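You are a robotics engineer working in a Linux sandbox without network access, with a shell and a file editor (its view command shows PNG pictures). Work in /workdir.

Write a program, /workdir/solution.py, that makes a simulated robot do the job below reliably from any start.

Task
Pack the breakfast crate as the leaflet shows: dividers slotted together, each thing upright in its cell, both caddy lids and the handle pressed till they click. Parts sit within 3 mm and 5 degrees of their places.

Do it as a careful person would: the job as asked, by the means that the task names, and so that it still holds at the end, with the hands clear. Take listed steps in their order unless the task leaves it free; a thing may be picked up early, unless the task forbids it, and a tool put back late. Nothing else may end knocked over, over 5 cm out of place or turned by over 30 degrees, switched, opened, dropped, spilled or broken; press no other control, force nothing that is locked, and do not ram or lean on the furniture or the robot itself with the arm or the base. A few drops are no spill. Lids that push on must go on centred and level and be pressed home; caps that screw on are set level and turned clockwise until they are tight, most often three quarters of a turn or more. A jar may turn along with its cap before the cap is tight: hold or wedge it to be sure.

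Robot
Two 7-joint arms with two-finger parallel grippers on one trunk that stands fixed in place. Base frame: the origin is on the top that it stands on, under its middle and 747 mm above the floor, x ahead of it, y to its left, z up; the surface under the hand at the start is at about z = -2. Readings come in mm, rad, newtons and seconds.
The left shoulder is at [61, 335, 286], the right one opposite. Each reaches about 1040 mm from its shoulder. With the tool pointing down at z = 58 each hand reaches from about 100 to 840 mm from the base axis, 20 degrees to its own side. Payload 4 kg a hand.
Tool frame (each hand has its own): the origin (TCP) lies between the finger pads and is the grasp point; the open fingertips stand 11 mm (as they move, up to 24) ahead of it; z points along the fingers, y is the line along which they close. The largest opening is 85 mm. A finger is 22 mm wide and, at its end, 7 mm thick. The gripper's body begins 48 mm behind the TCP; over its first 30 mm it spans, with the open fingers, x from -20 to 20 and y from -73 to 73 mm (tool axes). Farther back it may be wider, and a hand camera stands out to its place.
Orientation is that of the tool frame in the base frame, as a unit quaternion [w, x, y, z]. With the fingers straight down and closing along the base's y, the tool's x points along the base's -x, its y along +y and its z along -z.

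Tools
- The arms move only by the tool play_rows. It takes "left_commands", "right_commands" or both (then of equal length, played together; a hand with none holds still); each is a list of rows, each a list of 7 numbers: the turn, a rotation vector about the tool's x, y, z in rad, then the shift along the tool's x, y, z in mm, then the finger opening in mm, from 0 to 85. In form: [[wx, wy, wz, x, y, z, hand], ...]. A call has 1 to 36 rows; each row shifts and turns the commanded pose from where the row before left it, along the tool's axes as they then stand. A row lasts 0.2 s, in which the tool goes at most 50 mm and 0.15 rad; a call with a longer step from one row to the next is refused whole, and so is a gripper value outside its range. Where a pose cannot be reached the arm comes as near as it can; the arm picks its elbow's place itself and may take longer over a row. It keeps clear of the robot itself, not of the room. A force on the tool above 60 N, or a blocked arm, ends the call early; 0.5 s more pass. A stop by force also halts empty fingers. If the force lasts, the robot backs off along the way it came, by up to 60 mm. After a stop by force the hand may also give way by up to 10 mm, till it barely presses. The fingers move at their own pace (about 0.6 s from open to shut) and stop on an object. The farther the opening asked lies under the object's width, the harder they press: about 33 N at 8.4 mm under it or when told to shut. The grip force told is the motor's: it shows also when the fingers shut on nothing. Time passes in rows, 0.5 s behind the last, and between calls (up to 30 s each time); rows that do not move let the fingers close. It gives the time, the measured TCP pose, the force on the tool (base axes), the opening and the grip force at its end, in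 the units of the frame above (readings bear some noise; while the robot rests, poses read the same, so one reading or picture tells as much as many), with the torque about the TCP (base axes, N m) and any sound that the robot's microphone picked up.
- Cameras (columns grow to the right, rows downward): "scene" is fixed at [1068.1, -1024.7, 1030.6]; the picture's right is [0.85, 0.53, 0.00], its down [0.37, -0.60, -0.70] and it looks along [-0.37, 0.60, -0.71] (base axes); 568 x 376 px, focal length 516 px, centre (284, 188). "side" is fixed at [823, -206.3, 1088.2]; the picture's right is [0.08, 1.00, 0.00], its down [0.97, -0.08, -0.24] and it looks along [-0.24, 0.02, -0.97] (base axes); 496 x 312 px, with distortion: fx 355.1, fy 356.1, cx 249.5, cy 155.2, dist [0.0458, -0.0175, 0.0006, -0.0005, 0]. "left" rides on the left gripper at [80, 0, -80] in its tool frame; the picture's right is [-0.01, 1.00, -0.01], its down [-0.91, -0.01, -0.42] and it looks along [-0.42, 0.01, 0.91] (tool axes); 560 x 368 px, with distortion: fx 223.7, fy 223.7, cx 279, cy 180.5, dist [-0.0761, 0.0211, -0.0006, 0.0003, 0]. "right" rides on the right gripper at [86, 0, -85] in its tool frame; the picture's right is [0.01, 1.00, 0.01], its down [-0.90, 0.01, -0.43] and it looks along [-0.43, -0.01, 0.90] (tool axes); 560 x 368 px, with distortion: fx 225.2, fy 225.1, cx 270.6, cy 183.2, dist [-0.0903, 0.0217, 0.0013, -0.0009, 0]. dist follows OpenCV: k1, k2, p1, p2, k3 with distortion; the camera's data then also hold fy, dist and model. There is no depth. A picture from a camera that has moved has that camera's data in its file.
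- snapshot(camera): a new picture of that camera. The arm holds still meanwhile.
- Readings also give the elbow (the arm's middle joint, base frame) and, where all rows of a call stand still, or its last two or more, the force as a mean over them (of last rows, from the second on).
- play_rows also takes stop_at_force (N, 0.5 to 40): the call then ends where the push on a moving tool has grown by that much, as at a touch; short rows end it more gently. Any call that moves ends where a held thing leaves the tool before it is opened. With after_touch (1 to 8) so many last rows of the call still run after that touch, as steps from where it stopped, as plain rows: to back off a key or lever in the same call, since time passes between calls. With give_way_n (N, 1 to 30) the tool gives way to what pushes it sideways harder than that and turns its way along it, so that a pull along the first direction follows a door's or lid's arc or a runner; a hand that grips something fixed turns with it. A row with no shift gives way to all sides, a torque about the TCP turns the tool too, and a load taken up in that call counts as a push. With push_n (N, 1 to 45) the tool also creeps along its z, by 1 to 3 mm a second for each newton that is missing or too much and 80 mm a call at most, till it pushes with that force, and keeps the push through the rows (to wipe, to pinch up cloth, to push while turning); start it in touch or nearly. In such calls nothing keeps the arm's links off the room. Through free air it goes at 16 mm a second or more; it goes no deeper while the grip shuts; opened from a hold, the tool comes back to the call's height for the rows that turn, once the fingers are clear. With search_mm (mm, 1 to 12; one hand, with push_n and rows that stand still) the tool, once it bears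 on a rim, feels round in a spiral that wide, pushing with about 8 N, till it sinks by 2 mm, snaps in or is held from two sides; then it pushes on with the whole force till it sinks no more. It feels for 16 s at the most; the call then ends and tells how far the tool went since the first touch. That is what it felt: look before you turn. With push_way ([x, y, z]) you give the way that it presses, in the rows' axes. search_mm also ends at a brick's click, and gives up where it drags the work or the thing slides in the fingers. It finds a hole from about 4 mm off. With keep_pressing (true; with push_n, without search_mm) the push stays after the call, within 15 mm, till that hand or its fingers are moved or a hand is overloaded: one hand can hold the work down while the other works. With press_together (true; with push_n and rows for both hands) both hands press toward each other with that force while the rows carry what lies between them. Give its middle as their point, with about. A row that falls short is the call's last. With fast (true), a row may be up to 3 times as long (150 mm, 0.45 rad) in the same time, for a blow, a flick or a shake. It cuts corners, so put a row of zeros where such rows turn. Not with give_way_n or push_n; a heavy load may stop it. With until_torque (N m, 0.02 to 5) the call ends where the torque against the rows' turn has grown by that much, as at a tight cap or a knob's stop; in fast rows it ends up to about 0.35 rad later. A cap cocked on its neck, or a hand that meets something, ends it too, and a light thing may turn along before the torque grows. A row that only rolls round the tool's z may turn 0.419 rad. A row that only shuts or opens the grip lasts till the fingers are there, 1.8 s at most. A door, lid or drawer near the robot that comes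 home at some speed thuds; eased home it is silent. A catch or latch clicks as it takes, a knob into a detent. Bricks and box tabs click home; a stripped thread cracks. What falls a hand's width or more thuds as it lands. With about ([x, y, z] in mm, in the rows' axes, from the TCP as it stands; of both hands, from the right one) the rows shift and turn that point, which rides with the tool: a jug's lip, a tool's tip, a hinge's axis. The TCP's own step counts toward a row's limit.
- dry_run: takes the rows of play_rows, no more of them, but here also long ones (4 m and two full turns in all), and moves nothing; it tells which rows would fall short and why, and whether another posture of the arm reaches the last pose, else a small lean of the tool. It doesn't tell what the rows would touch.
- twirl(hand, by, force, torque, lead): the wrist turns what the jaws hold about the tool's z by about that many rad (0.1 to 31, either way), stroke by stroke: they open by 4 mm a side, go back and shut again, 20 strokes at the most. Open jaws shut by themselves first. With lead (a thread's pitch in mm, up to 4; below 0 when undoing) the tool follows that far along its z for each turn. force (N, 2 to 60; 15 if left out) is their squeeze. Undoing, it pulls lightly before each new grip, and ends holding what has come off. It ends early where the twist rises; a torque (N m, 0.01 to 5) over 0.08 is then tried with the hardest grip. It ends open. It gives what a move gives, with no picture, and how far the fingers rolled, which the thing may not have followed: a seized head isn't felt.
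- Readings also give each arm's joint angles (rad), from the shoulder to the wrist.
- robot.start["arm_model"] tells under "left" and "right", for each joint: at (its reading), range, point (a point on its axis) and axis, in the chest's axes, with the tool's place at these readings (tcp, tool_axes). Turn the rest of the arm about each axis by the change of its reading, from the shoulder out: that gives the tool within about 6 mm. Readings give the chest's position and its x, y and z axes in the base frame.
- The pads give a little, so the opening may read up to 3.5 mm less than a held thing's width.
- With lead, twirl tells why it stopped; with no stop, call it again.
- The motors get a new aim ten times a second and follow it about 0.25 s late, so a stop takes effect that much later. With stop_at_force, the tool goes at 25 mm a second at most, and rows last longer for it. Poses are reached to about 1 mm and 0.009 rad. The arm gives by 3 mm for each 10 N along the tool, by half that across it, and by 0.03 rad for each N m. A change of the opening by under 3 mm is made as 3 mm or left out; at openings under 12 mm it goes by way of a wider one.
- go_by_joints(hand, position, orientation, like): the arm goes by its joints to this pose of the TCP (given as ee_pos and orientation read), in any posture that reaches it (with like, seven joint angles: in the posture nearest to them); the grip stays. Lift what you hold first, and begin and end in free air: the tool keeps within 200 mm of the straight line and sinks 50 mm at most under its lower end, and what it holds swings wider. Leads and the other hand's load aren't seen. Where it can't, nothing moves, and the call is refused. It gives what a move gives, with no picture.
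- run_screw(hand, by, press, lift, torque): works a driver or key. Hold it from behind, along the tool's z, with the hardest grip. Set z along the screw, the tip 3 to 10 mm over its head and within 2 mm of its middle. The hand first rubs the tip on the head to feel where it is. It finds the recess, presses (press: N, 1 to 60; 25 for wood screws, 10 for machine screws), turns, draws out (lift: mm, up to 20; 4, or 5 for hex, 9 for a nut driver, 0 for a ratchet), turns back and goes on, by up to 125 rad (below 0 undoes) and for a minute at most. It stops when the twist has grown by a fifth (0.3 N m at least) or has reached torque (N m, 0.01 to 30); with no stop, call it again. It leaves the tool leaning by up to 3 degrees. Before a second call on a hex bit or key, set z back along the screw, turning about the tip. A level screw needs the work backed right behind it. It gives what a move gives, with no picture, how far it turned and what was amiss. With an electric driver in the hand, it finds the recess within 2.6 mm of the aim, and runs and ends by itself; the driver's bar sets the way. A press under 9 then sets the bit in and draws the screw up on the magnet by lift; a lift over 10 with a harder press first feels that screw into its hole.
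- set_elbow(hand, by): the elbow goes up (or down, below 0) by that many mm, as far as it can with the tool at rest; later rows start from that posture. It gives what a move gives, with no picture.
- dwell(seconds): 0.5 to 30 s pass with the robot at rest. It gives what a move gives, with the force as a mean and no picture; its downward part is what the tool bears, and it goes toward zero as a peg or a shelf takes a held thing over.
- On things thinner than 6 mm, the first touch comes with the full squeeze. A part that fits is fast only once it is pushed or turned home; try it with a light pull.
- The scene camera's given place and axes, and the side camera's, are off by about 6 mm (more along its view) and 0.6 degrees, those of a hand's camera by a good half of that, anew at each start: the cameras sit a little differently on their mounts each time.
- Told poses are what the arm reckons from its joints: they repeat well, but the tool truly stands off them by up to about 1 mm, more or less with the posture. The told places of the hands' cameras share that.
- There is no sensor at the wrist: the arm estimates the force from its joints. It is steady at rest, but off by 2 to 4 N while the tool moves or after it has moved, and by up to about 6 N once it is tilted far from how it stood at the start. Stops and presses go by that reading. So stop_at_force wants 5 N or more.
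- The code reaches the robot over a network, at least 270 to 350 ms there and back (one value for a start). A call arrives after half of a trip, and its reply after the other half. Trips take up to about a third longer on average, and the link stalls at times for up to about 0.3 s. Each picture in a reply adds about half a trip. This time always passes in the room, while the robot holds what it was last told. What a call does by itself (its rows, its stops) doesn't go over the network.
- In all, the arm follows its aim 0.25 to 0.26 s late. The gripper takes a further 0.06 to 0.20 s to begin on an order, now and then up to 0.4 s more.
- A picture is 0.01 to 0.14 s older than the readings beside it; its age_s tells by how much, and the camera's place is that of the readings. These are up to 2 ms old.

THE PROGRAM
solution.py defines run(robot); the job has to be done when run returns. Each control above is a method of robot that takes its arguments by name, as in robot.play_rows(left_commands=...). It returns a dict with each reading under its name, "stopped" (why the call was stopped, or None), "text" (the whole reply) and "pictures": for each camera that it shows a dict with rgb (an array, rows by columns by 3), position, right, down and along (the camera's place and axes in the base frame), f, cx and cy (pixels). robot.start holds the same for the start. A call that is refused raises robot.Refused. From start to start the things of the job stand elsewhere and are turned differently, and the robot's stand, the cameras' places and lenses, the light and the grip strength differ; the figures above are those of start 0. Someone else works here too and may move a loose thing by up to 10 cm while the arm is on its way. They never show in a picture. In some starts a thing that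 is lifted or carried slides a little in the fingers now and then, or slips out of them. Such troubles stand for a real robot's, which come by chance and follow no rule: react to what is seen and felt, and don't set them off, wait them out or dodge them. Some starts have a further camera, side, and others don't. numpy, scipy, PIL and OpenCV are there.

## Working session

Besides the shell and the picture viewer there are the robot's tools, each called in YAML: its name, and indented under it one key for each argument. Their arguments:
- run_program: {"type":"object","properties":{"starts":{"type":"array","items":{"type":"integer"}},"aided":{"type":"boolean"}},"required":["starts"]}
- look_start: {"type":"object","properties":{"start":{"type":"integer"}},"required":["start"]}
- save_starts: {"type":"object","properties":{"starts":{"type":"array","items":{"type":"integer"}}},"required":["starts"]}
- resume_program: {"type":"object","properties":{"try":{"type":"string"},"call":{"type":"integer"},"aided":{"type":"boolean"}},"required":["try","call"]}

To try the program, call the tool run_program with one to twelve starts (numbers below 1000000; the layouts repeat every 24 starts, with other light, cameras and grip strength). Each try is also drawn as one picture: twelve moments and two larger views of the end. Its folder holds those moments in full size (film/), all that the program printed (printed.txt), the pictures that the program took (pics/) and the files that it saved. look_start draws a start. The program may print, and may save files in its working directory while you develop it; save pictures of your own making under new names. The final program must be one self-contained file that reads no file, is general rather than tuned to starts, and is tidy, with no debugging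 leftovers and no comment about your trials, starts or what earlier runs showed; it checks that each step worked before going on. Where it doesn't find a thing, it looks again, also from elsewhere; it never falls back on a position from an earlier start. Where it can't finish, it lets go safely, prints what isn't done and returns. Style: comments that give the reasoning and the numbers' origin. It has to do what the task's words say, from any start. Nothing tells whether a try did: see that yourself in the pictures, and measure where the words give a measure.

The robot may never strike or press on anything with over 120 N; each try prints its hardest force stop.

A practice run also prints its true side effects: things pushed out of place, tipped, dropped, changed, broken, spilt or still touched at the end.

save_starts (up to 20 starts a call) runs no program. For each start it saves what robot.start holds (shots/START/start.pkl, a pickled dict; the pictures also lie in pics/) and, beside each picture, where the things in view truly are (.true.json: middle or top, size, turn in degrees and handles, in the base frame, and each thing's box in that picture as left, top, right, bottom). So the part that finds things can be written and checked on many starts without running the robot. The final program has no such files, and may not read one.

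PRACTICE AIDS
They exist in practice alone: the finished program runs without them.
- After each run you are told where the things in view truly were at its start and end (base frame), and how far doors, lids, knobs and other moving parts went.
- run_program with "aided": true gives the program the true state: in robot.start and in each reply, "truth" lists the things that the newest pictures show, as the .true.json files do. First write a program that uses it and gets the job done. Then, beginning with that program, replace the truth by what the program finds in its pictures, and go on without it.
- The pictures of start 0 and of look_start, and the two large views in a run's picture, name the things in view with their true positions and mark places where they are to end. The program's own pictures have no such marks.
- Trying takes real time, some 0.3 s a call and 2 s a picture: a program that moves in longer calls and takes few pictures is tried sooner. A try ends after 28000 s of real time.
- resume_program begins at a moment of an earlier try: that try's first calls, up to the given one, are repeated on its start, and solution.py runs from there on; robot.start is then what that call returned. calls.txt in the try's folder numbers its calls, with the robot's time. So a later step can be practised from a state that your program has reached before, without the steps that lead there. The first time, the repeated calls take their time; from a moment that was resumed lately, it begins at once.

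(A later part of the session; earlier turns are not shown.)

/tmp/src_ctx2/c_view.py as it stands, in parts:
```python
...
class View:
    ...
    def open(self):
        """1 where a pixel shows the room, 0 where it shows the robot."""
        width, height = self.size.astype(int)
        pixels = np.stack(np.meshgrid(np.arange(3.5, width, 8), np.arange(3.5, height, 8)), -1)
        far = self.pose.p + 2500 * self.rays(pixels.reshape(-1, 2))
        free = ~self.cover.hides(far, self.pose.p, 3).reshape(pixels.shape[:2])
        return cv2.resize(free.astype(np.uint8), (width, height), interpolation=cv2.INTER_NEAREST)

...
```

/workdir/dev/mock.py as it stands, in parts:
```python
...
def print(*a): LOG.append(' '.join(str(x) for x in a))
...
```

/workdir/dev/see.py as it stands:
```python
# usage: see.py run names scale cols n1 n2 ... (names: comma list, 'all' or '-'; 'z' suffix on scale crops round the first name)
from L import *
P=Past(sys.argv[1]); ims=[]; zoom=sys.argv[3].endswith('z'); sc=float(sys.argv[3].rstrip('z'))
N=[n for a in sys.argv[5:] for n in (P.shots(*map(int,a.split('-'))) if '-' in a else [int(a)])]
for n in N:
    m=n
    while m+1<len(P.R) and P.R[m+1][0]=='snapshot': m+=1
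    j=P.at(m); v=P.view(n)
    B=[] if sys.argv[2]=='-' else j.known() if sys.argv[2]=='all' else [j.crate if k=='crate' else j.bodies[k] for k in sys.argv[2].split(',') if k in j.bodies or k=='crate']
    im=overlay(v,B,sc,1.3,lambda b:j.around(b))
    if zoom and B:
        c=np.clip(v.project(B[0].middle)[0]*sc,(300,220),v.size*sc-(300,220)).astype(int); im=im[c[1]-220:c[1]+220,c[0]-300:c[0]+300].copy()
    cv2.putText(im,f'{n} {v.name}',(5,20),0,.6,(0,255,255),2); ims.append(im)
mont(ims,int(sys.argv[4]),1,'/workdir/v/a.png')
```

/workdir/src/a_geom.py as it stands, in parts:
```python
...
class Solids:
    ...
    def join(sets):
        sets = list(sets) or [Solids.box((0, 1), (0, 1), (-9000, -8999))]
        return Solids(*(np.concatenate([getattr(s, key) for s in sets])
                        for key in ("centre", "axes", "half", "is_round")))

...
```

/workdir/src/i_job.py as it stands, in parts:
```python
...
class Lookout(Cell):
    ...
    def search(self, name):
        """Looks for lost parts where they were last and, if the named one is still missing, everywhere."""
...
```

run_program:
  starts: [96,97,98,99,100,101,102,103]

```text
start 96: the program ran to its end; ended at 835 s after 555 calls; force stops 0; side effects: none; picture: runs/013_start96/film.png
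truly, at the start (base frame, mm): long divider middle [570.0, 157.0, 29.0], turned -10.0 degrees; long divider middle [576.0, 191.0, 29.0], turned -10.0 degrees; short divider middle [552.0, 54.0, 29.0], turned -10.0 degrees; short divider middle [558.0, 88.0, 29.0], turned 171.0 degrees; short divider middle [564.0, 122.0, 29.0], turned -10.0 degrees; milk bottle middle [365.0, -495.0, 64.0], turned -130.0 degrees; orange juice bottle middle [419.0, -554.0, 55.0], turned 150.0 degrees; berry juice bottle middle [298.0, -108.0, 41.0], turned -101.0 degrees; water bottle middle [510.0, -299.0, 64.0], turned -157.0 degrees; tea caddy middle [390.0, -318.0, 45.0], turned 125.0 degrees; muesli tube middle [488.0, -391.0, 53.0], turned 110.0 degrees; biscuit tube middle [570.0, -409.0, 53.0], turned -65.0 degrees; coffee caddy middle [634.0, -320.0, 45.0], turned 170.0 degrees; jam jar middle [420.0, -392.0, 39.0], turned 179.0 degrees; salt shaker middle [280.0, -476.0, 34.0], turned 83.0 degrees; pepper shaker middle [404.0, -452.0, 43.0], turned -162.0 degrees
truly, at the end (base frame, mm): long divider middle [458.0, -115.0, 35.0], turned 80.0 degrees; long divider middle [518.0, -125.0, 35.0], turned -100.0 degrees; short divider middle [499.0, -60.0, 35.0], turned -10.0 degrees; short divider middle [478.0, -179.0, 35.0], turned 170.0 degrees; short divider middle [488.0, -121.0, 35.0], turned -10.0 degrees; milk bottle middle [413.0, -198.0, 69.0], turned -151.0 degrees; orange juice bottle middle [424.0, -138.0, 69.0], turned 130.0 degrees; berry juice bottle middle [436.0, -79.0, 69.0], turned 2.0 degrees; water bottle middle [443.0, -20.0, 69.0], turned 154.0 degrees; tea caddy middle [476.0, -206.0, 51.0], turned 77.0 degrees; muesli tube middle [482.0, -150.0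, 58.0], turned 61.0 degrees; biscuit tube middle [494.0, -89.0, 58.0], turned -95.0 degrees; coffee caddy middle [504.0, -32.0, 51.0], turned 111.0 degrees; jam jar middle [421.0, -392.0, 39.0], turned 179.0 degrees; salt shaker middle [280.0, -476.0, 34.0], turned 83.0 degrees; pepper shaker middle [404.0, -452.0, 43.0], turned -162.0 degrees
undone ['tea lid', 'jam', 'salt', 'pepper', 'honey', 'handle']

start 97: the program ran to its end; ended at 1134 s after 741 calls; force stops 0; side effects: none; picture: runs/013_start97/film.png
truly, at the start (base frame, mm): long divider middle [507.0, 281.0, 22.0], turned 2.0 degrees; long divider middle [530.0, 303.0, 22.0], turned 4.0 degrees; short divider middle [540.0, 166.0, 22.0], turned 4.0 degrees; short divider middle [541.0, 212.0, 22.0], turned 3.0 degrees; short divider middle [535.0, 249.0, 22.0], turned 2.0 degrees; milk bottle middle [340.0, -390.0, 12.0], turned 95.0 degrees; orange juice bottle middle [542.0, -409.0, 56.0], turned -104.0 degrees; berry juice bottle middle [435.0, -197.0, 56.0], turned 21.0 degrees; water bottle middle [465.0, -461.0, 48.0], turned -93.0 degrees; tea caddy middle [644.0, -435.0, 30.0], turned 53.0 degrees; muesli tube middle [667.0, 8.0, 45.0], turned 158.0 degrees; biscuit tube middle [477.0, -269.0, 45.0], turned -112.0 degrees; coffee caddy middle [402.0, -297.0, 30.0], turned 110.0 degrees; jam jar middle [537.0, -263.0, 32.0], turned 103.0 degrees; salt shaker middle [639.0, -258.0, 36.0], turned 112.0 degrees; pepper shaker middle [721.0, -388.0, 36.0], turned -49.0 degrees
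truly, at the end (base frame, mm): long divider middle [551.0, -15.0, 28.0], turned -85.0 degrees; long divider middle [491.0, -20.0, 28.0], turned -86.0 degrees; short divider middle [516.0, 42.0, 28.0], turned 4.0 degrees; short divider middle [521.0, -17.0, 28.0], turned 4.0 degrees; short divider middle [526.0, -76.0, 28.0], turned 5.0 degrees; milk bottle middle [470.0, -110.0, 62.0], turned -45.0 degrees; orange juice bottle middle [464.0, -53.0, 62.0], turned -120.0 degrees; berry juice bottle middle [460.0, 7.0, 62.0], turned -24.0 degrees; water bottle middle [455.0, 65.0, 62.0], turned -110.0 degrees; tea caddy middle [526.0, -107.0, 44.0], turned 41.0 degrees; muesli tube middle [523.0, -50.0, 51.0], turned -89.0 degrees; biscuit tube middle [514.0, 11.0, 51.0], turned -164.0 degrees; coffee caddy middle [512.0, 72.0, 44.0], turned 70.0 degrees; jam jar middle [587.0, -102.0, 38.0], turned 57.0 degrees; salt shaker middle [590.0, -41.0, 41.0], turned 60.0 degrees; pepper shaker middle [585.0, 18.0, 41.0], turned -75.0 degrees
undone ['handle']

start 98: the program ran to its end; ended at 882 s after 604 calls; force stops 0; side effects: none; picture: runs/013_start98/film.png
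truly, at the start (base frame, mm): long divider middle [600.0, 228.0, 24.0], turned -12.0 degrees; long divider middle [627.0, 241.0, 24.0], turned -13.0 degrees; short divider middle [580.0, 128.0, 24.0], turned -12.0 degrees; short divider middle [586.0, 162.0, 24.0], turned -12.0 degrees; short divider middle [593.0, 195.0, 24.0], turned -12.0 degrees; milk bottle middle [455.0, -307.0, 58.0], turned 149.0 degrees; orange juice bottle middle [598.0, -499.0, 50.0], turned -169.0 degrees; berry juice bottle middle [338.0, -177.0, 50.0], turned 180.0 degrees; water bottle middle [403.0, -449.0, 50.0], turned 64.0 degrees; tea caddy middle [452.0, -213.0, 40.0], turned -3.0 degrees; muesli tube middle [370.0, -270.0, 47.0], turned -123.0 degrees; biscuit tube middle [631.0, -193.0, 47.0], turned -115.0 degrees; coffee caddy middle [518.0, -314.0, 40.0], turned 172.0 degrees; jam jar middle [480.0, -478.0, 26.0], turned -36.0 degrees; salt shaker middle [349.0, -338.0, 38.0], turned 174.0 degrees; pepper shaker middle [565.0, -256.0, 38.0], turned 26.0 degrees
truly, at the end (base frame, mm): long divider middle [481.0, -32.0, 30.0], turned 78.0 degrees; long divider middle [539.0, -44.0, 30.0], turned -102.0 degrees; short divider middle [521.0, 19.0, 30.0], turned -12.0 degrees; short divider middle [510.0, -39.0, 30.0], turned -12.0 degrees; short divider middle [498.0, -96.0, 30.0], turned -12.0 degrees; milk bottle middle [435.0, -113.0, 64.0], turned 98.0 degrees; orange juice bottle middle [446.0, -55.0, 64.0], turned 160.0 degrees; berry juice bottle middle [458.0, 2.0, 64.0], turned 99.0 degrees; water bottle middle [470.0, 59.0, 64.0], turned 33.0 degrees; tea caddy middle [492.0, -124.0, 46.0], turned -64.0 degrees; muesli tube middle [504.0, -67.0, 53.0],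 turned 175.0 degrees; biscuit tube middle [516.0, -10.0, 53.0], turned -172.0 degrees; coffee caddy middle [528.0, 47.0, 46.0], turned 119.0 degrees; jam jar middle [550.0, -137.0, 40.0], turned -57.0 degrees; salt shaker middle [561.0, -79.0, 44.0], turned 131.0 degrees; pepper shaker middle [572.0, -21.0, 44.0], turned -35.0 degrees
undone []

start 99: the program ran to its end; ended at 1281 s after 811 calls; force stops 0; side effects: bc honey on the floor; picture: runs/013_start99/film.png
truly, at the start (base frame, mm): long divider middle [464.0, 420.0, 24.0], turned 13.0 degrees; long divider middle [456.0, 454.0, 24.0], turned 13.0 degrees; short divider middle [488.0, 316.0, 24.0], turned 13.0 degrees; short divider middle [480.0, 350.0, 24.0], turned 13.0 degrees; short divider middle [472.0, 385.0, 24.0], turned 13.0 degrees; milk bottle middle [461.0, -239.0, 60.0], turned 158.0 degrees; orange juice bottle middle [557.0, -273.0, 60.0], turned -56.0 degrees; berry juice bottle middle [610.0, -153.0, 60.0], turned -55.0 degrees; water bottle middle [710.0, -101.0, 60.0], turned 140.0 degrees; tea caddy middle [625.0, -69.0, 41.0], turned -31.0 degrees; muesli tube middle [493.0, -329.0, 40.0], turned -49.0 degrees; biscuit tube middle [570.0, -206.0, 48.0], turned -155.0 degrees; coffee caddy middle [534.0, -124.0, 41.0], turned 63.0 degrees; jam jar middle [722.0, -163.0, 35.0], turned -5.0 degrees; salt shaker middle [424.0, -176.0, 30.0], turned 178.0 degrees; pepper shaker middle [717.0, -301.0, 13.0], turned -172.0 degrees
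truly, at the end (base frame, mm): long divider middle [468.0, 119.0, 30.0], turned -77.0 degrees; long divider middle [528.0, 133.0, 30.0], turned -77.0 degrees; short divider middle [497.0, 126.0, 30.0], turned 13.0 degrees; short divider middle [483.0, 186.0, 30.0], turned 13.0 degrees; short divider middle [512.0, 67.0, 30.0], turned 13.0 degrees; milk bottle middle [459.0, 23.0, 66.0], turned 121.0 degrees; orange juice bottle middle [445.0, 82.0, 66.0], turned -83.0 degrees; berry juice bottle middle [432.0, 142.0, 66.0], turned -95.0 degrees; water bottle middle [417.0, 201.0, 66.0], turned -128.0 degrees; tea caddy middle [518.0, 37.0, 47.0], turned -66.0 degrees; muesli tube middle [505.0, 97.0, 54.0], turned -77.0 degrees; biscuit tube middle [491.0, 157.0, 54.0], turned 168.0 degrees; coffee caddy middle [478.0, 217.0, 47.0], turned 26.0 degrees; jam jar middle [579.0, 51.0, 41.0], turned -33.0 degrees; salt shaker middle [565.0, 110.0, 45.0], turned 111.0 degrees; pepper shaker middle [550.0, 170.0, 45.0], turned -151.0 degrees
undone ['honey', 'handle']

start 100: the program ran to its end; ended at 881 s after 567 calls; force stops 0; side effects: none; picture: runs/013_start100/film.png
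truly, at the start (base frame, mm): long divider middle [511.0, 410.0, 31.0], turned 6.0 degrees; long divider middle [500.0, 462.0, 31.0], turned 0.0 degrees; short divider middle [516.0, 286.0, 31.0], turned -2.0 degrees; short divider middle [518.0, 340.0, 31.0], turned 6.0 degrees; short divider middle [515.0, 375.0, 31.0], turned 6.0 degrees; milk bottle middle [427.0, -100.0, 67.0], turned 146.0 degrees; orange juice bottle middle [501.0, -74.0, 67.0], turned -157.0 degrees; berry juice bottle middle [345.0, -13.0, 32.0], turned 142.0 degrees; water bottle middle [487.0, -326.0, 58.0], turned 175.0 degrees; tea caddy middle [454.0, -153.0, 48.0], turned 2.0 degrees; muesli tube middle [613.0, -264.0, 56.0], turned 72.0 degrees; biscuit tube middle [712.0, -225.0, 56.0], turned 137.0 degrees; coffee caddy middle [530.0, -214.0, 48.0], turned 158.0 degrees; jam jar middle [700.0, 1.0, 42.0], turned 108.0 degrees; salt shaker middle [453.0, -235.0, 46.0], turned 155.0 degrees; pepper shaker middle [690.0, -136.0, 46.0], turned -175.0 degrees
truly, at the end (base frame, mm): long divider middle [478.0, 111.0, 37.0], turned -84.0 degrees; long divider middle [540.0, 118.0, 37.0], turned -84.0 degrees; short divider middle [509.0, 114.0, 37.0], turned 6.0 degrees; short divider middle [515.0, 54.0, 37.0], turned 6.0 degrees; short divider middle [503.0, 176.0, 37.0], turned 6.0 degrees; milk bottle middle [457.0, 18.0, 73.0], turned 81.0 degrees; orange juice bottle middle [451.0, 76.0, 73.0], turned 136.0 degrees; berry juice bottle middle [444.0, 139.0, 73.0], turned 21.0 degrees; water bottle middle [437.0, 199.0, 73.0], turned 171.0 degrees; tea caddy middle [522.0, 27.0, 54.0], turned -65.0 degrees; muesli tube middle [513.0, 83.0, 61.0], turned 38.0 degrees; biscuit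 tube middle [506.0, 145.0, 61.0], turned 103.0 degrees; coffee caddy middle [500.0, 206.0, 54.0], turned 135.0 degrees; jam jar middle [701.0, 1.0, 42.0], turned 108.0 degrees; salt shaker middle [453.0, -235.0, 46.0], turned 155.0 degrees; pepper shaker middle [690.0, -136.0, 46.0], turned -175.0 degrees
undone ['tea lid', 'jam', 'salt', 'pepper', 'honey', 'handle']

start 101: the program ran to its end; ended at 1303 s after 807 calls; force stops 0; side effects: bc pepper on the floor; picture: runs/013_start101/film.png
truly, at the start (base frame, mm): long divider middle [745.0, 268.0, 23.0], turned -42.0 degrees; long divider middle [767.0, 293.0, 23.0], turned -42.0 degrees; short divider middle [677.0, 207.0, 23.0], turned -43.0 degrees; short divider middle [699.0, 217.0, 23.0], turned -42.0 degrees; short divider middle [722.0, 243.0, 23.0], turned -42.0 degrees; milk bottle middle [245.0, -138.0, 57.0], turned 145.0 degrees; orange juice bottle middle [381.0, -165.0, 57.0], turned 123.0 degrees; berry juice bottle middle [603.0, -47.0, 57.0], turned 62.0 degrees; water bottle middle [157.0, -229.0, 14.0], turned -46.0 degrees; tea caddy middle [368.0, -112.0, 39.0], turned -178.0 degrees; muesli tube middle [450.0, -237.0, 46.0], turned -20.0 degrees; biscuit tube middle [406.0, -270.0, 46.0], turned -50.0 degrees; coffee caddy middle [534.0, -142.0, 39.0], turned -27.0 degrees; jam jar middle [378.0, -54.0, 33.0], turned 162.0 degrees; salt shaker middle [360.0, 97.0, 28.0], turned 91.0 degrees; pepper shaker middle [357.0, 3.0, 37.0], turned -147.0 degrees
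truly, at the end (base frame, mm): long divider middle [509.0, 95.0, 29.0], turned -131.0 degrees; long divider middle [554.0, 56.0, 29.0], turned -131.0 degrees; short divider middle [531.0, 76.0, 29.0], turned -41.0 degrees; short divider middle [571.0, 120.0, 29.0], turned -41.0 degrees; short divider middle [492.0, 30.0, 29.0], turned -41.0 degrees; milk bottle middle [429.0, 46.0, 63.0], turned -166.0 degrees; orange juice bottle middle [468.0, 93.0, 63.0], turned -168.0 degrees; berry juice bottle middle [506.0, 136.0, 63.0], turned 131.0 degrees; water bottle middle [545.0, 180.0, 63.0], turned 25.0 degrees; tea caddy middle [473.0, 9.0, 45.0], turned -128.0 degrees; muesli tube middle [512.0, 53.0, 52.0], turned 59.0 degrees; biscuit tube middle [551.0, 98.0, 52.0], turned 39.0 degrees; coffee caddy middle [590.0, 143.0, 45.0], turned 31.0 degrees; jam jar middle [519.0, -33.0, 39.0], turned -159.0 degrees; salt shaker middle [554.0, 10.0, 42.0], turned 131.0 degrees; pepper shaker middle [715.0, 69.0, -711.0], turned 106.0 degrees
undone ['pepper', 'handle']

start 102: the program ran to its end; ended at 1246 s after 749 calls; force stops 0; side effects: none; picture: runs/013_start102/film.png
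truly, at the start (base frame, mm): long divider middle [450.0, 360.0, 22.0], turned 15.0 degrees; long divider middle [441.0, 392.0, 22.0], turned 15.0 degrees; short divider middle [475.0, 261.0, 22.0], turned 15.0 degrees; short divider middle [467.0, 294.0, 22.0], turned 15.0 degrees; short divider middle [458.0, 327.0, 22.0], turned 15.0 degrees; milk bottle middle [456.0, -329.0, 47.0], turned -116.0 degrees; orange juice bottle middle [651.0, 28.0, 56.0], turned -21.0 degrees; berry juice bottle middle [613.0, -80.0, 56.0], turned 143.0 degrees; water bottle middle [381.0, -48.0, 47.0], turned -87.0 degrees; tea caddy middle [469.0, -101.0, 38.0], turned -128.0 degrees; muesli tube middle [422.0, -224.0, 37.0], turned 15.0 degrees; biscuit tube middle [507.0, -276.0, 45.0], turned 144.0 degrees; coffee caddy middle [627.0, -216.0, 38.0], turned -144.0 degrees; jam jar middle [719.0, -200.0, 32.0], turned 66.0 degrees; salt shaker middle [530.0, -171.0, 36.0], turned 173.0 degrees; pepper shaker middle [783.0, -288.0, 27.0], turned 108.0 degrees
truly, at the end (base frame, mm): long divider middle [518.0, 88.0, 28.0], turned -75.0 degrees; long divider middle [461.0, 74.0, 28.0], turned -76.0 degrees; short divider middle [504.0, 24.0, 28.0], turned 14.0 degrees; short divider middle [475.0, 138.0, 28.0], turned 15.0 degrees; short divider middle [489.0, 81.0, 28.0], turned 15.0 degrees; milk bottle middle [454.0, -19.0, 62.0], turned -141.0 degrees; orange juice bottle middle [440.0, 39.0, 62.0], turned -76.0 degrees; berry juice bottle middle [426.0, 95.0, 62.0], turned 87.0 degrees; water bottle middle [410.0, 151.0, 62.0], turned -152.0 degrees; tea caddy middle [511.0, -4.0, 44.0], turned 166.0 degrees; muesli tube middle [496.0, 54.0, 51.0], turned -30.0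 degrees; biscuit tube middle [482.0, 109.0, 51.0], turned 99.0 degrees; coffee caddy middle [467.0, 166.0, 44.0], turned 169.0 degrees; jam jar middle [569.0, 11.0, 38.0], turned -160.0 degrees; salt shaker middle [553.0, 66.0, 41.0], turned 145.0 degrees; pepper shaker middle [540.0, 124.0, 41.0], turned 111.0 degrees
undone []

start 103: the program ran to its end; ended at 341 s after 192 calls; force stops 0; side effects: bc long1 is still touched; picture: runs/013_start103/film.png
truly, at the start (base frame, mm): long divider middle [608.0, 254.0, 28.0], turned -10.0 degrees; long divider middle [614.0, 288.0, 28.0], turned -10.0 degrees; short divider middle [577.0, 137.0, 28.0], turned -6.0 degrees; short divider middle [600.0, 174.0, 28.0], turned -10.0 degrees; short divider middle [612.0, 203.0, 28.0], turned -8.0 degrees; milk bottle middle [653.0, -294.0, 63.0], turned 18.0 degrees; orange juice bottle middle [347.0, -404.0, 63.0], turned -144.0 degrees; berry juice bottle middle [412.0, -403.0, 63.0], turned 180.0 degrees; water bottle middle [356.0, -199.0, 54.0], turned 88.0 degrees; tea caddy middle [507.0, -424.0, 45.0], turned 108.0 degrees; muesli tube middle [287.0, -217.0, 19.0], turned 86.0 degrees; biscuit tube middle [439.0, -254.0, 52.0], turned 15.0 degrees; coffee caddy middle [543.0, -293.0, 45.0], turned -54.0 degrees; jam jar middle [703.0, -75.0, 38.0], turned 70.0 degrees; salt shaker middle [330.0, -47.0, 17.0], turned -95.0 degrees; pepper shaker middle [592.0, -446.0, 42.0], turned -41.0 degrees
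truly, at the end (base frame, mm): long divider middle [496.0, -19.0, 34.0], turned -99.0 degrees; long divider middle [555.0, -32.0, 83.0], turned -99.0 degrees; short divider middle [577.0, 137.0, 28.0], turned -6.0 degrees; short divider middle [600.0, 174.0, 28.0], turned -10.0 degrees; short divider middle [612.0, 203.0, 28.0], turned -8.0 degrees; milk bottle middle [653.0, -294.0, 63.0], turned 18.0 degrees; orange juice bottle middle [347.0, -404.0, 63.0], turned -144.0 degrees; berry juice bottle middle [412.0, -403.0, 63.0], turned 180.0 degrees; water bottle middle [356.0, -199.0, 54.0], turned 88.0 degrees; tea caddy middle [507.0, -424.0, 45.0], turned 108.0 degrees; muesli tube middle [287.0, -217.0, 19.0], turned 86.0 degrees; biscuit tube middle [439.0, -254.0, 52.0], turned 15.0 degrees; coffee caddy middle [543.0, -293.0, 45.0], turned -54.0 degrees; jam jar middle [703.0, -75.0, 38.0], turned 70.0 degrees; salt shaker middle [330.0, -47.0, 17.0], turned -95.0 degrees; pepper shaker middle [592.0, -446.0, 42.0], turned -41.0 degrees
undone ['long divider 2', 'short divider 1', 'short divider 2', 'short divider 3', 'milk', 'orange juice', 'berry juice', 'water', 'tea', 'muesli', 'biscuits', 'coffee', 'tea lid', 'coffee lid', 'jam', 'salt', 'pepper', 'honey', 'handle']
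```

```bash
cd /workdir; cat > dev/odd.py <<'EOF'
# odd.py RUNGLOB : the unusual lines of logs
import sys,glob,re
for f in sorted(sum((glob.glob(f'/workdir/runs/{p}/log.txt') for p in sys.argv[1:]),[]),key=lambda f:int(re.search(r'start(\d+)',f)[1])):
    print('==',f.split('/')[-2]); cur=''; n=0
    for l in open(f):
        l=l.rstrip(); m=re.match(r'\d+ ([a-z][a-z 123]+?) [\d.]+$',l)
        if m: cur=m[1]; continue
        show=re.search(r'^\d+ [a-z][a-z 123]+: |slid|searched|REFUSED|Trace|Error|File |thud|^\d+ real',l) or ('#' in l and 'touch' not in l and 'snap' not in l)
        if ' packed ' in l:
            v=[float(x) for x in re.search(r'\[(.*?)\]',l)[1].split()]; show=show or (v[0]**2+v[1]**2+v[2]**2)**.5>2.6
        if show and n<45: n+=1; print(re.sub(r' +',' ',l)[:150].replace('array','').replace('stopped in ',''),'<'+cur+'>' if cur not in l else '')
EOF
python dev/odd.py '013*'
```

```text
== 013_start96
113 load [ 1.8 -0. 2.9] 0.2 [[0.7, 39.0], [0.71, 84.0]] slid 1.22 <long divider 2>
135 load [ 0.5 0. -1.5] 8.2 [[0.82, 38.0], [0.78, 89.0]] slid 1.51 <long divider 2>
179 load [-0. -0. 0.9] -0.3 [[0.58, 39.0], [0.67, 69.0]] slid 1.05 <short divider 2>
437 tea lid: it is hard to get at, and waits 
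507 tea lid: it didn't click 
521 tea lid: it didn't click 
535 tea lid: it didn't click 
549 tea lid: it didn't click 
555 real 1241.073787689209 1175.8976089954376 <tea lid>
== 013_start97
175 # row 5 (left hand): the held thing left the tool; the commanded pose is now the measured one <short divider 3>
175 short divider 3: it slipped out of the fingers 
192 searched short divider 3 [541. 165. 51.] -> (([539., 167., 1.]), 0) 
648 handle: it didn't click 
670 handle: it didn't click 
692 handle: it didn't click 
715 handle: it didn't click 
737 handle: it didn't click 
741 real 1635.405924797058 1560.5348415374756 <handle>
== 013_start98
254 packed berry juice [-1.7 -2.6 0. ] 0.0 [[0.82, 65.0], [0.66, 56.0]] 0.69 
464 packed coffee lid [-3.5 -0.6 0. ] 0.0 [[0.72, 42.0], [0.52, 43.0]] 0.56 
604 real 1200.067165851593 1131.3194816112518 <handle>
== 013_start99
85 load [-1.1 -0. 1. ] -8.3 [[0.62, 37.0], [0.79, 83.0]] slid 1.44 <long divider 1>
96 load [ 2.3 -0. 0.7] -8.0 [[0.55, 42.0], [0.78, 79.0]] slid 2.24 <long divider 1>
105 long divider 1: it doesn't go in 
107 load [1. 0. 1.1] -8.2 [[0.86, 46.0], [0.8, 79.0]] slid 1.77 <long divider 1>
300 # heard: thud / row 5 (right hand): the held thing left the tool; the commanded pose is now the measured one <water>
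300 water: it slipped out of the fingers 
302 # heard: thud <water>
315 searched water [ 710. -100. 172.] -> (([698., -79., 23.]), 89) 
315 searched honey [723. -29. 2.] -> False <water>
332 water: the coffee lid isn't where it was 
346 searched coffee lid [705. 51. 2.] -> (([704., 50., 2.]), 4) <water>
384 packed water [-6.9 7.5 -0. ] 0.0 [[0.84, 61.0], [0.67, 48.0]] 0.69 
590 packed coffee lid [2.8 0.8 0. ] 0.0 [[0.74, 41.0], [0.68, 39.0]] 0.65 
749 honey: it isn't in sight 
807 honey: it isn't in sight 
811 real 1768.799987077713 1667.2585186958313 <honey>
== 013_start100
79 packed long divider 1 [-0.3 0.1 -3.2] 0.6 [[0.76, 58.0], [0.82, 47.0]] 0.75 
92 packed long divider 1 [-0.1 0.4 -3. ] 0.3 [[0.73, 59.0], [0.87, 54.0]] 0.76 
103 packed long divider 1 [-0.1 -0.1 -2.7] 0.2 [[0.75, 59.0], [0.81, 47.0]] 0.74 
252 packed orange juice [7.1 7.3 0. ] 0.0 [[0.8, 56.0], [0.71, 51.0]] 0.72 
468 tea lid: it didn't click 
468 coffee lid: it is hard to get at, and waits 
482 tea lid: it didn't click 
533 tea lid: it didn't click 
548 tea lid: it didn't click 
563 tea lid: it didn't click 
567 real 1296.6429419517517 1227.9836518764496 <tea lid>
== 013_start101
112 load [ 1.4 -0. -2.7] 0.3 [[0.72, 31.0], [0.82, 81.0]] slid 1.11 <long divider 2>
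171 load [ 0. 0. -0.9] 5.6 [[0.78, 29.0], [0.73, 68.0]] slid 1.4 <short divider 2>
182 load [-2. -0. 2.7] 4.4 [[0.8, 28.0], [0.77, 68.0]] slid 1.24 <short divider 2>
191 short divider 2: it doesn't go in 
336 tea: the biscuits isn't where it was 
350 searched biscuits [ 406. -270. 1.] -> (([ 407., -270., 1.]), 0) <muesli>
620 packed salt [ 1.1 2.9 -0. ] 0.0 [[0.55, 85.0], [0.47, 63.0]] 0.49 
653 # heard: thud <pepper>
663 pepper: the crate isn't where it was 
669 load [ -6.2 0. -18.3] 3.8 [[0.35, 76.0], [0.16, 49.0]] slid 2.62 <pepper>
679 packed pepper [ 2.4 -7.7 0. ] 0.0 [[0.26, 88.0], [0.15, 61.0]] -0.23 
679 pepper: it isn't seen in its place 
693 searched pepper [596. 60. 7.] -> False <honey>
702 honey: the fingers closed to 0 mm instead of 40 
718 searched honey [ 308. -217. 1.] -> (([ 370., -239., 1.]), 0) <pepper>
778 pepper: it isn't in sight 
807 real 1833.6975116729736 1744.9217085838318 <honey>
== 013_start102
99 load [1.4 0. 0.4] -7.7 [[0.65, 36.0], [0.82, 80.0]] slid 2.11 <long divider 1>
185 load [ 0.3 -0. -0.3] -0.2 [[0.78, 42.0], [0.71, 64.0]] slid 1.04 <short divider 3>
560 salt: it doesn't go in 
593 salt: it doesn't go in 
628 salt: it doesn't go in 
749 real 1865.813226699829 1795.8991260528564 <handle>
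== 013_start103
85 load [-0.7 0. -0.8] -8.3 [[0.95, 33.0], [0.76, 87.0]] slid 1.89 <long divider 1>
135 load [-1.6 0. 0.5] 7.3 [[0.89, 33.0], [0.8, 89.0]] slid 1.38 <long divider 2>
146 load [-0.9 0. 1. ] 7.6 [[0.91, 33.0], [0.79, 91.0]] slid 1.19 <long divider 2>
155 long divider 2: it doesn't go in 
168 load [-2. -0. -0.7] 7.0 [[0.86, 33.0], [0.76, 88.0]] slid 2.7 <long divider 2>
179 load [ 0.3 -0. -1.2] 7.7 [[0.84, 34.0], [0.75, 87.0]] slid 1.18 <long divider 2>
188 long divider 2: it doesn't go in 
192 long divider 2: its place is out of reach 
192 long divider 2: its place is out of reach 
192 long divider 2: its place is out of reach 
192 real 677.5164115428925 622.806401014328 <long divider 2>
```

```bash
cd /workdir; grep -v "stopped in row" runs/013_start103/log.txt | sed 's/  */ /g' | cut -c1-130 | sed -n 1,62p; cd dev;  python see.py 013_start103 "long divider 2,crate" 1.5 2 120-135
```

```text
60 {'tea lid': ([189.0, 127.0], 19), 'muesli': ([-156.0, -225.0], 90), 'salt': ([-153.0, -52.0], 88)}
60 long divider 1 79.8
60 pick long divider 1 left -1.5 room 8.5 16 [-30. 0. 45.] [578. 260. 51.] [ 0. -0. -1.]
63 look [ 2.2 -1.2 0. ] [ 0.79 82. ] 0.69
67 grip 4.1 4.0 [-0. 0.1 -1. ] [2.3 0.6 4.6]
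74 anchor left [ 0.2 0.6 -0.3] [ 0.3 -0.1 0.5] [0.85 0.94]
74 load [-0.7 0. 1.5] -2.4 [[0.92, 31.0], [0.77, 91.0]] 0.84
76 down [-0.5 0.5 31.5] [0.1 0.7 2.2] 0
77 stirred [ 1.4 -0.6 30.7] [1.1 0.6 4.9]
78 down [ 1.9 -0.4 19. ] [0.6 0.4 4.9] 0
79 stirred [-0.9 1.2 19.2] [1. 0.9 6.1]
80 down [-1.3 1.5 19.2] [0.4 1.4 2.1] 0
81 stirred [ 1.5 0.1 18.5] [ 0.5 -0.5 5.3]
82 down [ 0.5 -1. 18.7] [-0.8 1. 2.3] 0
85 anchor left [ 0.2 0.1 -0.1] [ 0.3 -0.6 0.9] [0.87 0.95]
85 load [-0.7 0. -0.8] -8.3 [[0.95, 33.0], [0.76, 87.0]] slid 1.89
87 down [-0.4 -0.7 -1.2] [-1.3 1.1 7.8] 0
96 anchor left [-0. -0.3 0.5] [ 0. -0.6 0.4] [0.95 0.89]
96 packed long divider 1 [0.3 0.4 0.5] 0.8 [[0.71, 86.0], [0.72, 75.0]] 0.63
96 long divider 2 162.9
96 merit -99 {'handle': 98.4, 'short divider 1': 0, 'short divider 2': 0, 'short divider 3': 0}
96 pick handle left -0.6 room 40.0 45 [ 0. 0. 130.] [639. 330. 138.] [-0. 0. -1.]
99 look [-1.8 0.8 0. ] [ 0.8 106. ] 0.83
103 grip 17.2 16.1 [ 0.3 0.7 -0.2] [0.1 0.3 2.4]
104 set down handle [ 30. 433. 121.]
107 down [ 0.1 -0.6 1.4] [-0.5 -0.3 3.5]
109 pick long divider 2 left -0.5 room 19.9 16 [ 0. 0. 45.] [614. 289. 51.] [ 0. -0. -1.]
113 look [ 1.7 -0.2 0. ] [ 0.75 95. ] 0.69
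117 grip 4.1 4.0 [0.2 0.3 0.2] [1.8 0.8 0.9]
124 anchor left [-0.2 0. -0.1] [ 0.2 -0.3 -0.1] [0.94 0.86]
124 load [-3.8 -0. -1.2] -0.7 [[0.79, 33.0], [0.76, 80.0]] 0.83
126 down [-1. -0.1 17.5] [3.1 3.4 4.4] 0
127 stirred [ 1.3 0.9 17.7] [1.5 3.9 4.4]
128 down [ 1.2 0.7 17.7] [1.5 4.1 2.1] 0
129 stirred [-0.5 0.6 17.6] [1.7 2.8 3.6]
130 down [-0.1 -0. 17.6] [1.3 3.6 1.5] 0
131 stirred [ 0.3 0.8 17.5] [2.2 1.1 4.4]
132 down [-0.4 -0.1 17.5] [1.1 1.1 2.7] 0
135 anchor left [-0.2 -0.4 0.2] [ 0.2 -0.3 -0. ] [0.95 0.87]
135 load [-1.6 0. 0.5] 7.3 [[0.89, 33.0], [0.8, 89.0]] slid 1.38
137 down [-0.1 0.3 17.1] [-1.7 2.7 2.3] 0
138 stirred [ 0.6 1. 17.2] [-1.4 2.4 5.1]
139 down [ 0.5 0.8 17.2] [-0.8 2.8 3. ] 0
140 stirred [-0.5 0.5 17.2] [0. 2.5 5.5]
141 down [-0.5 0.5 17.1] [-0.2 2.2 2.3] 0
142 stirred [ 0.4 0. 17.1] [0.7 1.4 5. ]
143 down [ 0.4 -0.3 17.1] [-0.1 1.7 2.4] 0
146 anchor left [-0.2 -0. 0.1] [ 0.4 0. -0.2] [0.93 0.87]
146 load [-0.9 0. 1. ] 7.6 [[0.91, 33.0], [0.79, 91.0]] slid 1.19
148 down [ 0.1 -0.3 16.2] [-0.7 0. 3.4] 0
149 stirred [ 1. 0.3 16.1] [-1.2 -1.4 5. ]
150 down [ 0.9 -0.2 16. ] [-1.2 -0.6 2.3] 0
151 stirred [-0.7 0.6 16.1] [ 0. -1.4 4.4]
152 down [-0.8 0.6 16.1] [-0.6 -0.2 2.1] 0
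153 stirred [ 1.5 0.7 16. ] [-1.3 0.2 6.8]
154 down [ 0.7 -0. 16.2] [-0.8 1.1 4. ] 0
155 long divider 2: it doesn't go in
155 long divider 2 270.5
157 anchor left [ 0.1 -0. -0.3] [ 0.3 0.1 -0.4] [0.91 0.87]
157 load [-0.5 -0. 1.9] 6.2 [[0.87, 34.0], [0.66, 91.0]] 0.84
159 down [-0.5 0.5 14.4] [1.1 0. 3.3] 0
160 stirred [ 1. 0.8 14.5] [ 1.3 -0.7 4.5]
```

View /workdir/v/a.png

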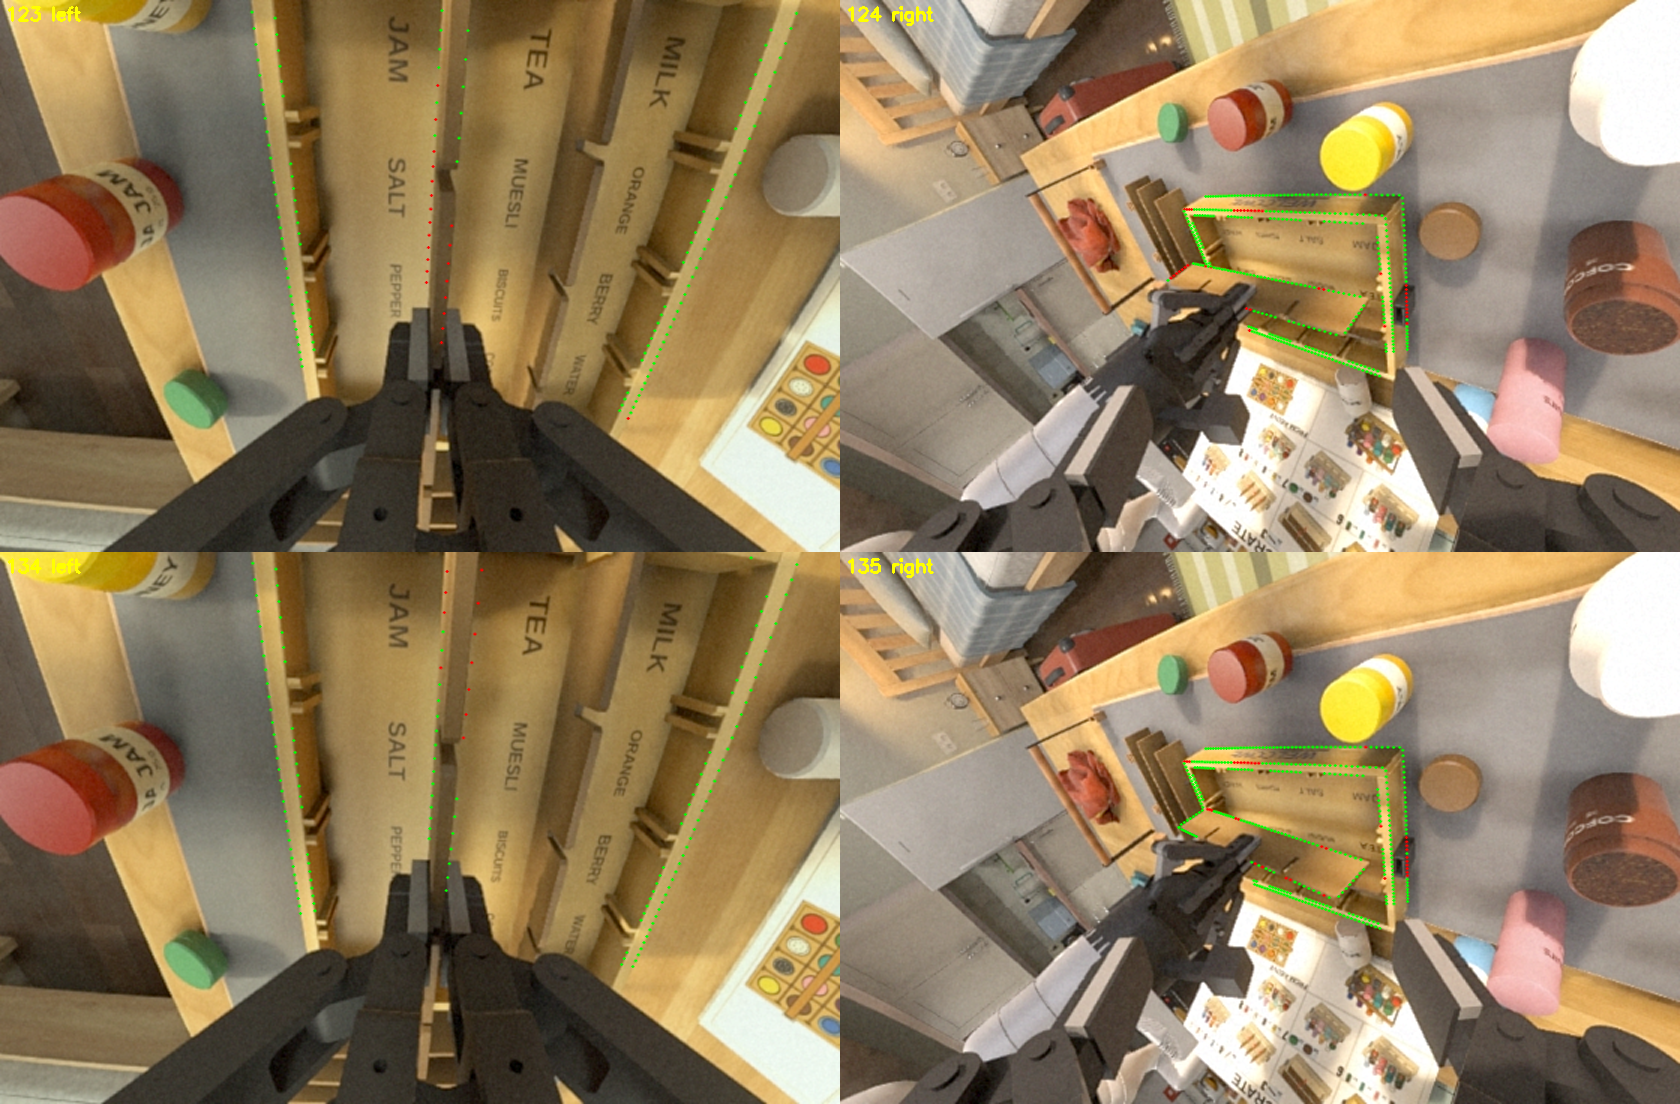

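```bash
cd /workdir; cat > dev/downs.py <<'EOF'
import sys,glob,re
for f in sorted(glob.glob(f'/workdir/runs/{sys.argv[1]}/log.txt'),key=lambda f:int(re.search(r'start(\d+)',f)[1])):
    out={}; cur=''
    for l in open(f):
        m=re.match(r'\d+ ([a-z][a-z 123]+?) [\d.]+$',l.rstrip())
        if m: cur=m[1]; continue
        if not re.search(sys.argv[2],cur): continue
        if ' load ' in l: out[cur]=out.get(cur,'')+'|'
        m=re.search(r'   (down|pushed) \[(.*?)\]',l)
        if m and cur in out: out[cur]+=m[1][0].replace('d','')+m[2].split()[2]+' '
        m=re.search(r'on top (\S+)',l)
        if m: out[cur]+='t'+m[1]+' '
        m=re.search(r'press (\S+)',l)
        if m: out[cur]+='P'+m[1]+' '
        if 'snap' in l and cur in out: out[cur]+='SNAP '
    print(f.split('/')[-2][9:],'; '.join(f'{k[0]}{k[-1]} {v[:110]}' for k,v in out.items()))
EOF
python dev/downs.py '013*' divider;  python dev/downs.py '013*' 'lid|handle'
```

```text
96 l1 |-1.4 ; l2 |16.7 16.7 16.7 16.6 |30.6 14.4 14.8 14.4 |0.1 ; s1 |-0.1 ; s2 |-1.1 ; s3 |-1. 
97 l1 |-1.1 ; l2 |-1. ; s1 |0.1 ; s2 |28.7 0. ; s3 |-0.7 
98 l1 |-1.2 ; l2 |0.8 ; s1 |0.1 ; s2 |0.2 ; s3 |-0.2 
99 l1 |21.8 22.2 21.9 22. |21.1 21.8 21.5 21.1 |21.5 21.8 21.8 21.7 |-0.3 ; l2 |1.3 ; s1 |-0.6 ; s2 |0.1 ; s3 |0.6 
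100 l1 |-0.1 ; l2 |-0.4 ; s1 |-0.2 ; s2 |31.7 0.4 ; s3 |-0. 
101 l1 |-1.2 ; l2 |0.4 ; s1 |-0.7 ; s2 |23.2 23.5 23.4 22.9 |14.5 14. 13.5 12.4 |21.2 21.8 13. 11.1 |-0.7 ; s3 |-1.1 
102 l1 |16.1 15.8 15.8 15.9 |-0.5 ; l2 |2.3 ; s1 |0.2 ; s2 |-1.1 ; s3 |0.3 
103 l1 |31.5 19. 19.2 18.7 |-1.2 ; l2 |17.5 17.7 17.6 17.5 |17.1 17.2 17.1 17.1 |16.2 16. 16.1 16.2 |14.4 14.6 14.4 14.4 |15.5 15.4 15.4 15.5 |20.6 
96 cd |1.1 p0.8 t3.0 P15 t2.7 SNAP P28 t1.7 ; td |SNAP 0.9 p0.5 t1.3 P15 t1.2 P28 t1.1 P40 t1.1 t1.0 P15 t0.8 P28 t1.2 P40 t1.1 t0.9 P15 t1.2 P28 t0.9 P40 t1.0
97 td |2. p1.9 t1.7 SNAP P15 t0.4 ; cd |1.5 p1.5 t2.2 SNAP P15 t1.0 ; he |26.2 25.6 25.3 -13.8 p-14.6 t-29.8 P15 t-46.2 P28 t-48.3 P40 t-48.7 t-30.7 P15 t-47.2 P28 t-48.3 P40 t-48.5 t
98 td |1.6 p1.1 t1.7 SNAP P15 t0.8 ; cd |1.2 SNAP p0.1 ; he |0.6 p0.5 t0.4 SNAP P15 t-0.9 
99 td |1.6 p1.2 t1.8 P15 t2.1 SNAP P28 t0.8 ; cd |4.4 3.5 p3.3 t2.5 SNAP P15 t1.6 
100 td |4.2 SNAP 2.7 p2.5 t0.9 P15 t1.0 P28 t1.2 P40 t1.2 t0.9 P15 t1.2 P28 t1.1 P40 t0.7 t-0.0 P15 t-0.2 P28 t0.1 P4; cd |2.1 p0.8 t2.1 SNAP P15 t1.1 
101 td |1.8 p1.4 t1.9 SNAP P15 t0.8 ; cd |2.3 p1.7 t2.6 SNAP P15 t1.4 
102 td |3.6 3.2 p2.7 t2.5 P15 t2.4 SNAP P28 t1.4 ; cd |1. p0.8 t2.1 P15 t2.0 SNAP P28 t1.0 ; he |24. 2.6 p1.5 t-1.3 SNAP P15 t-2.4 
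103 
```

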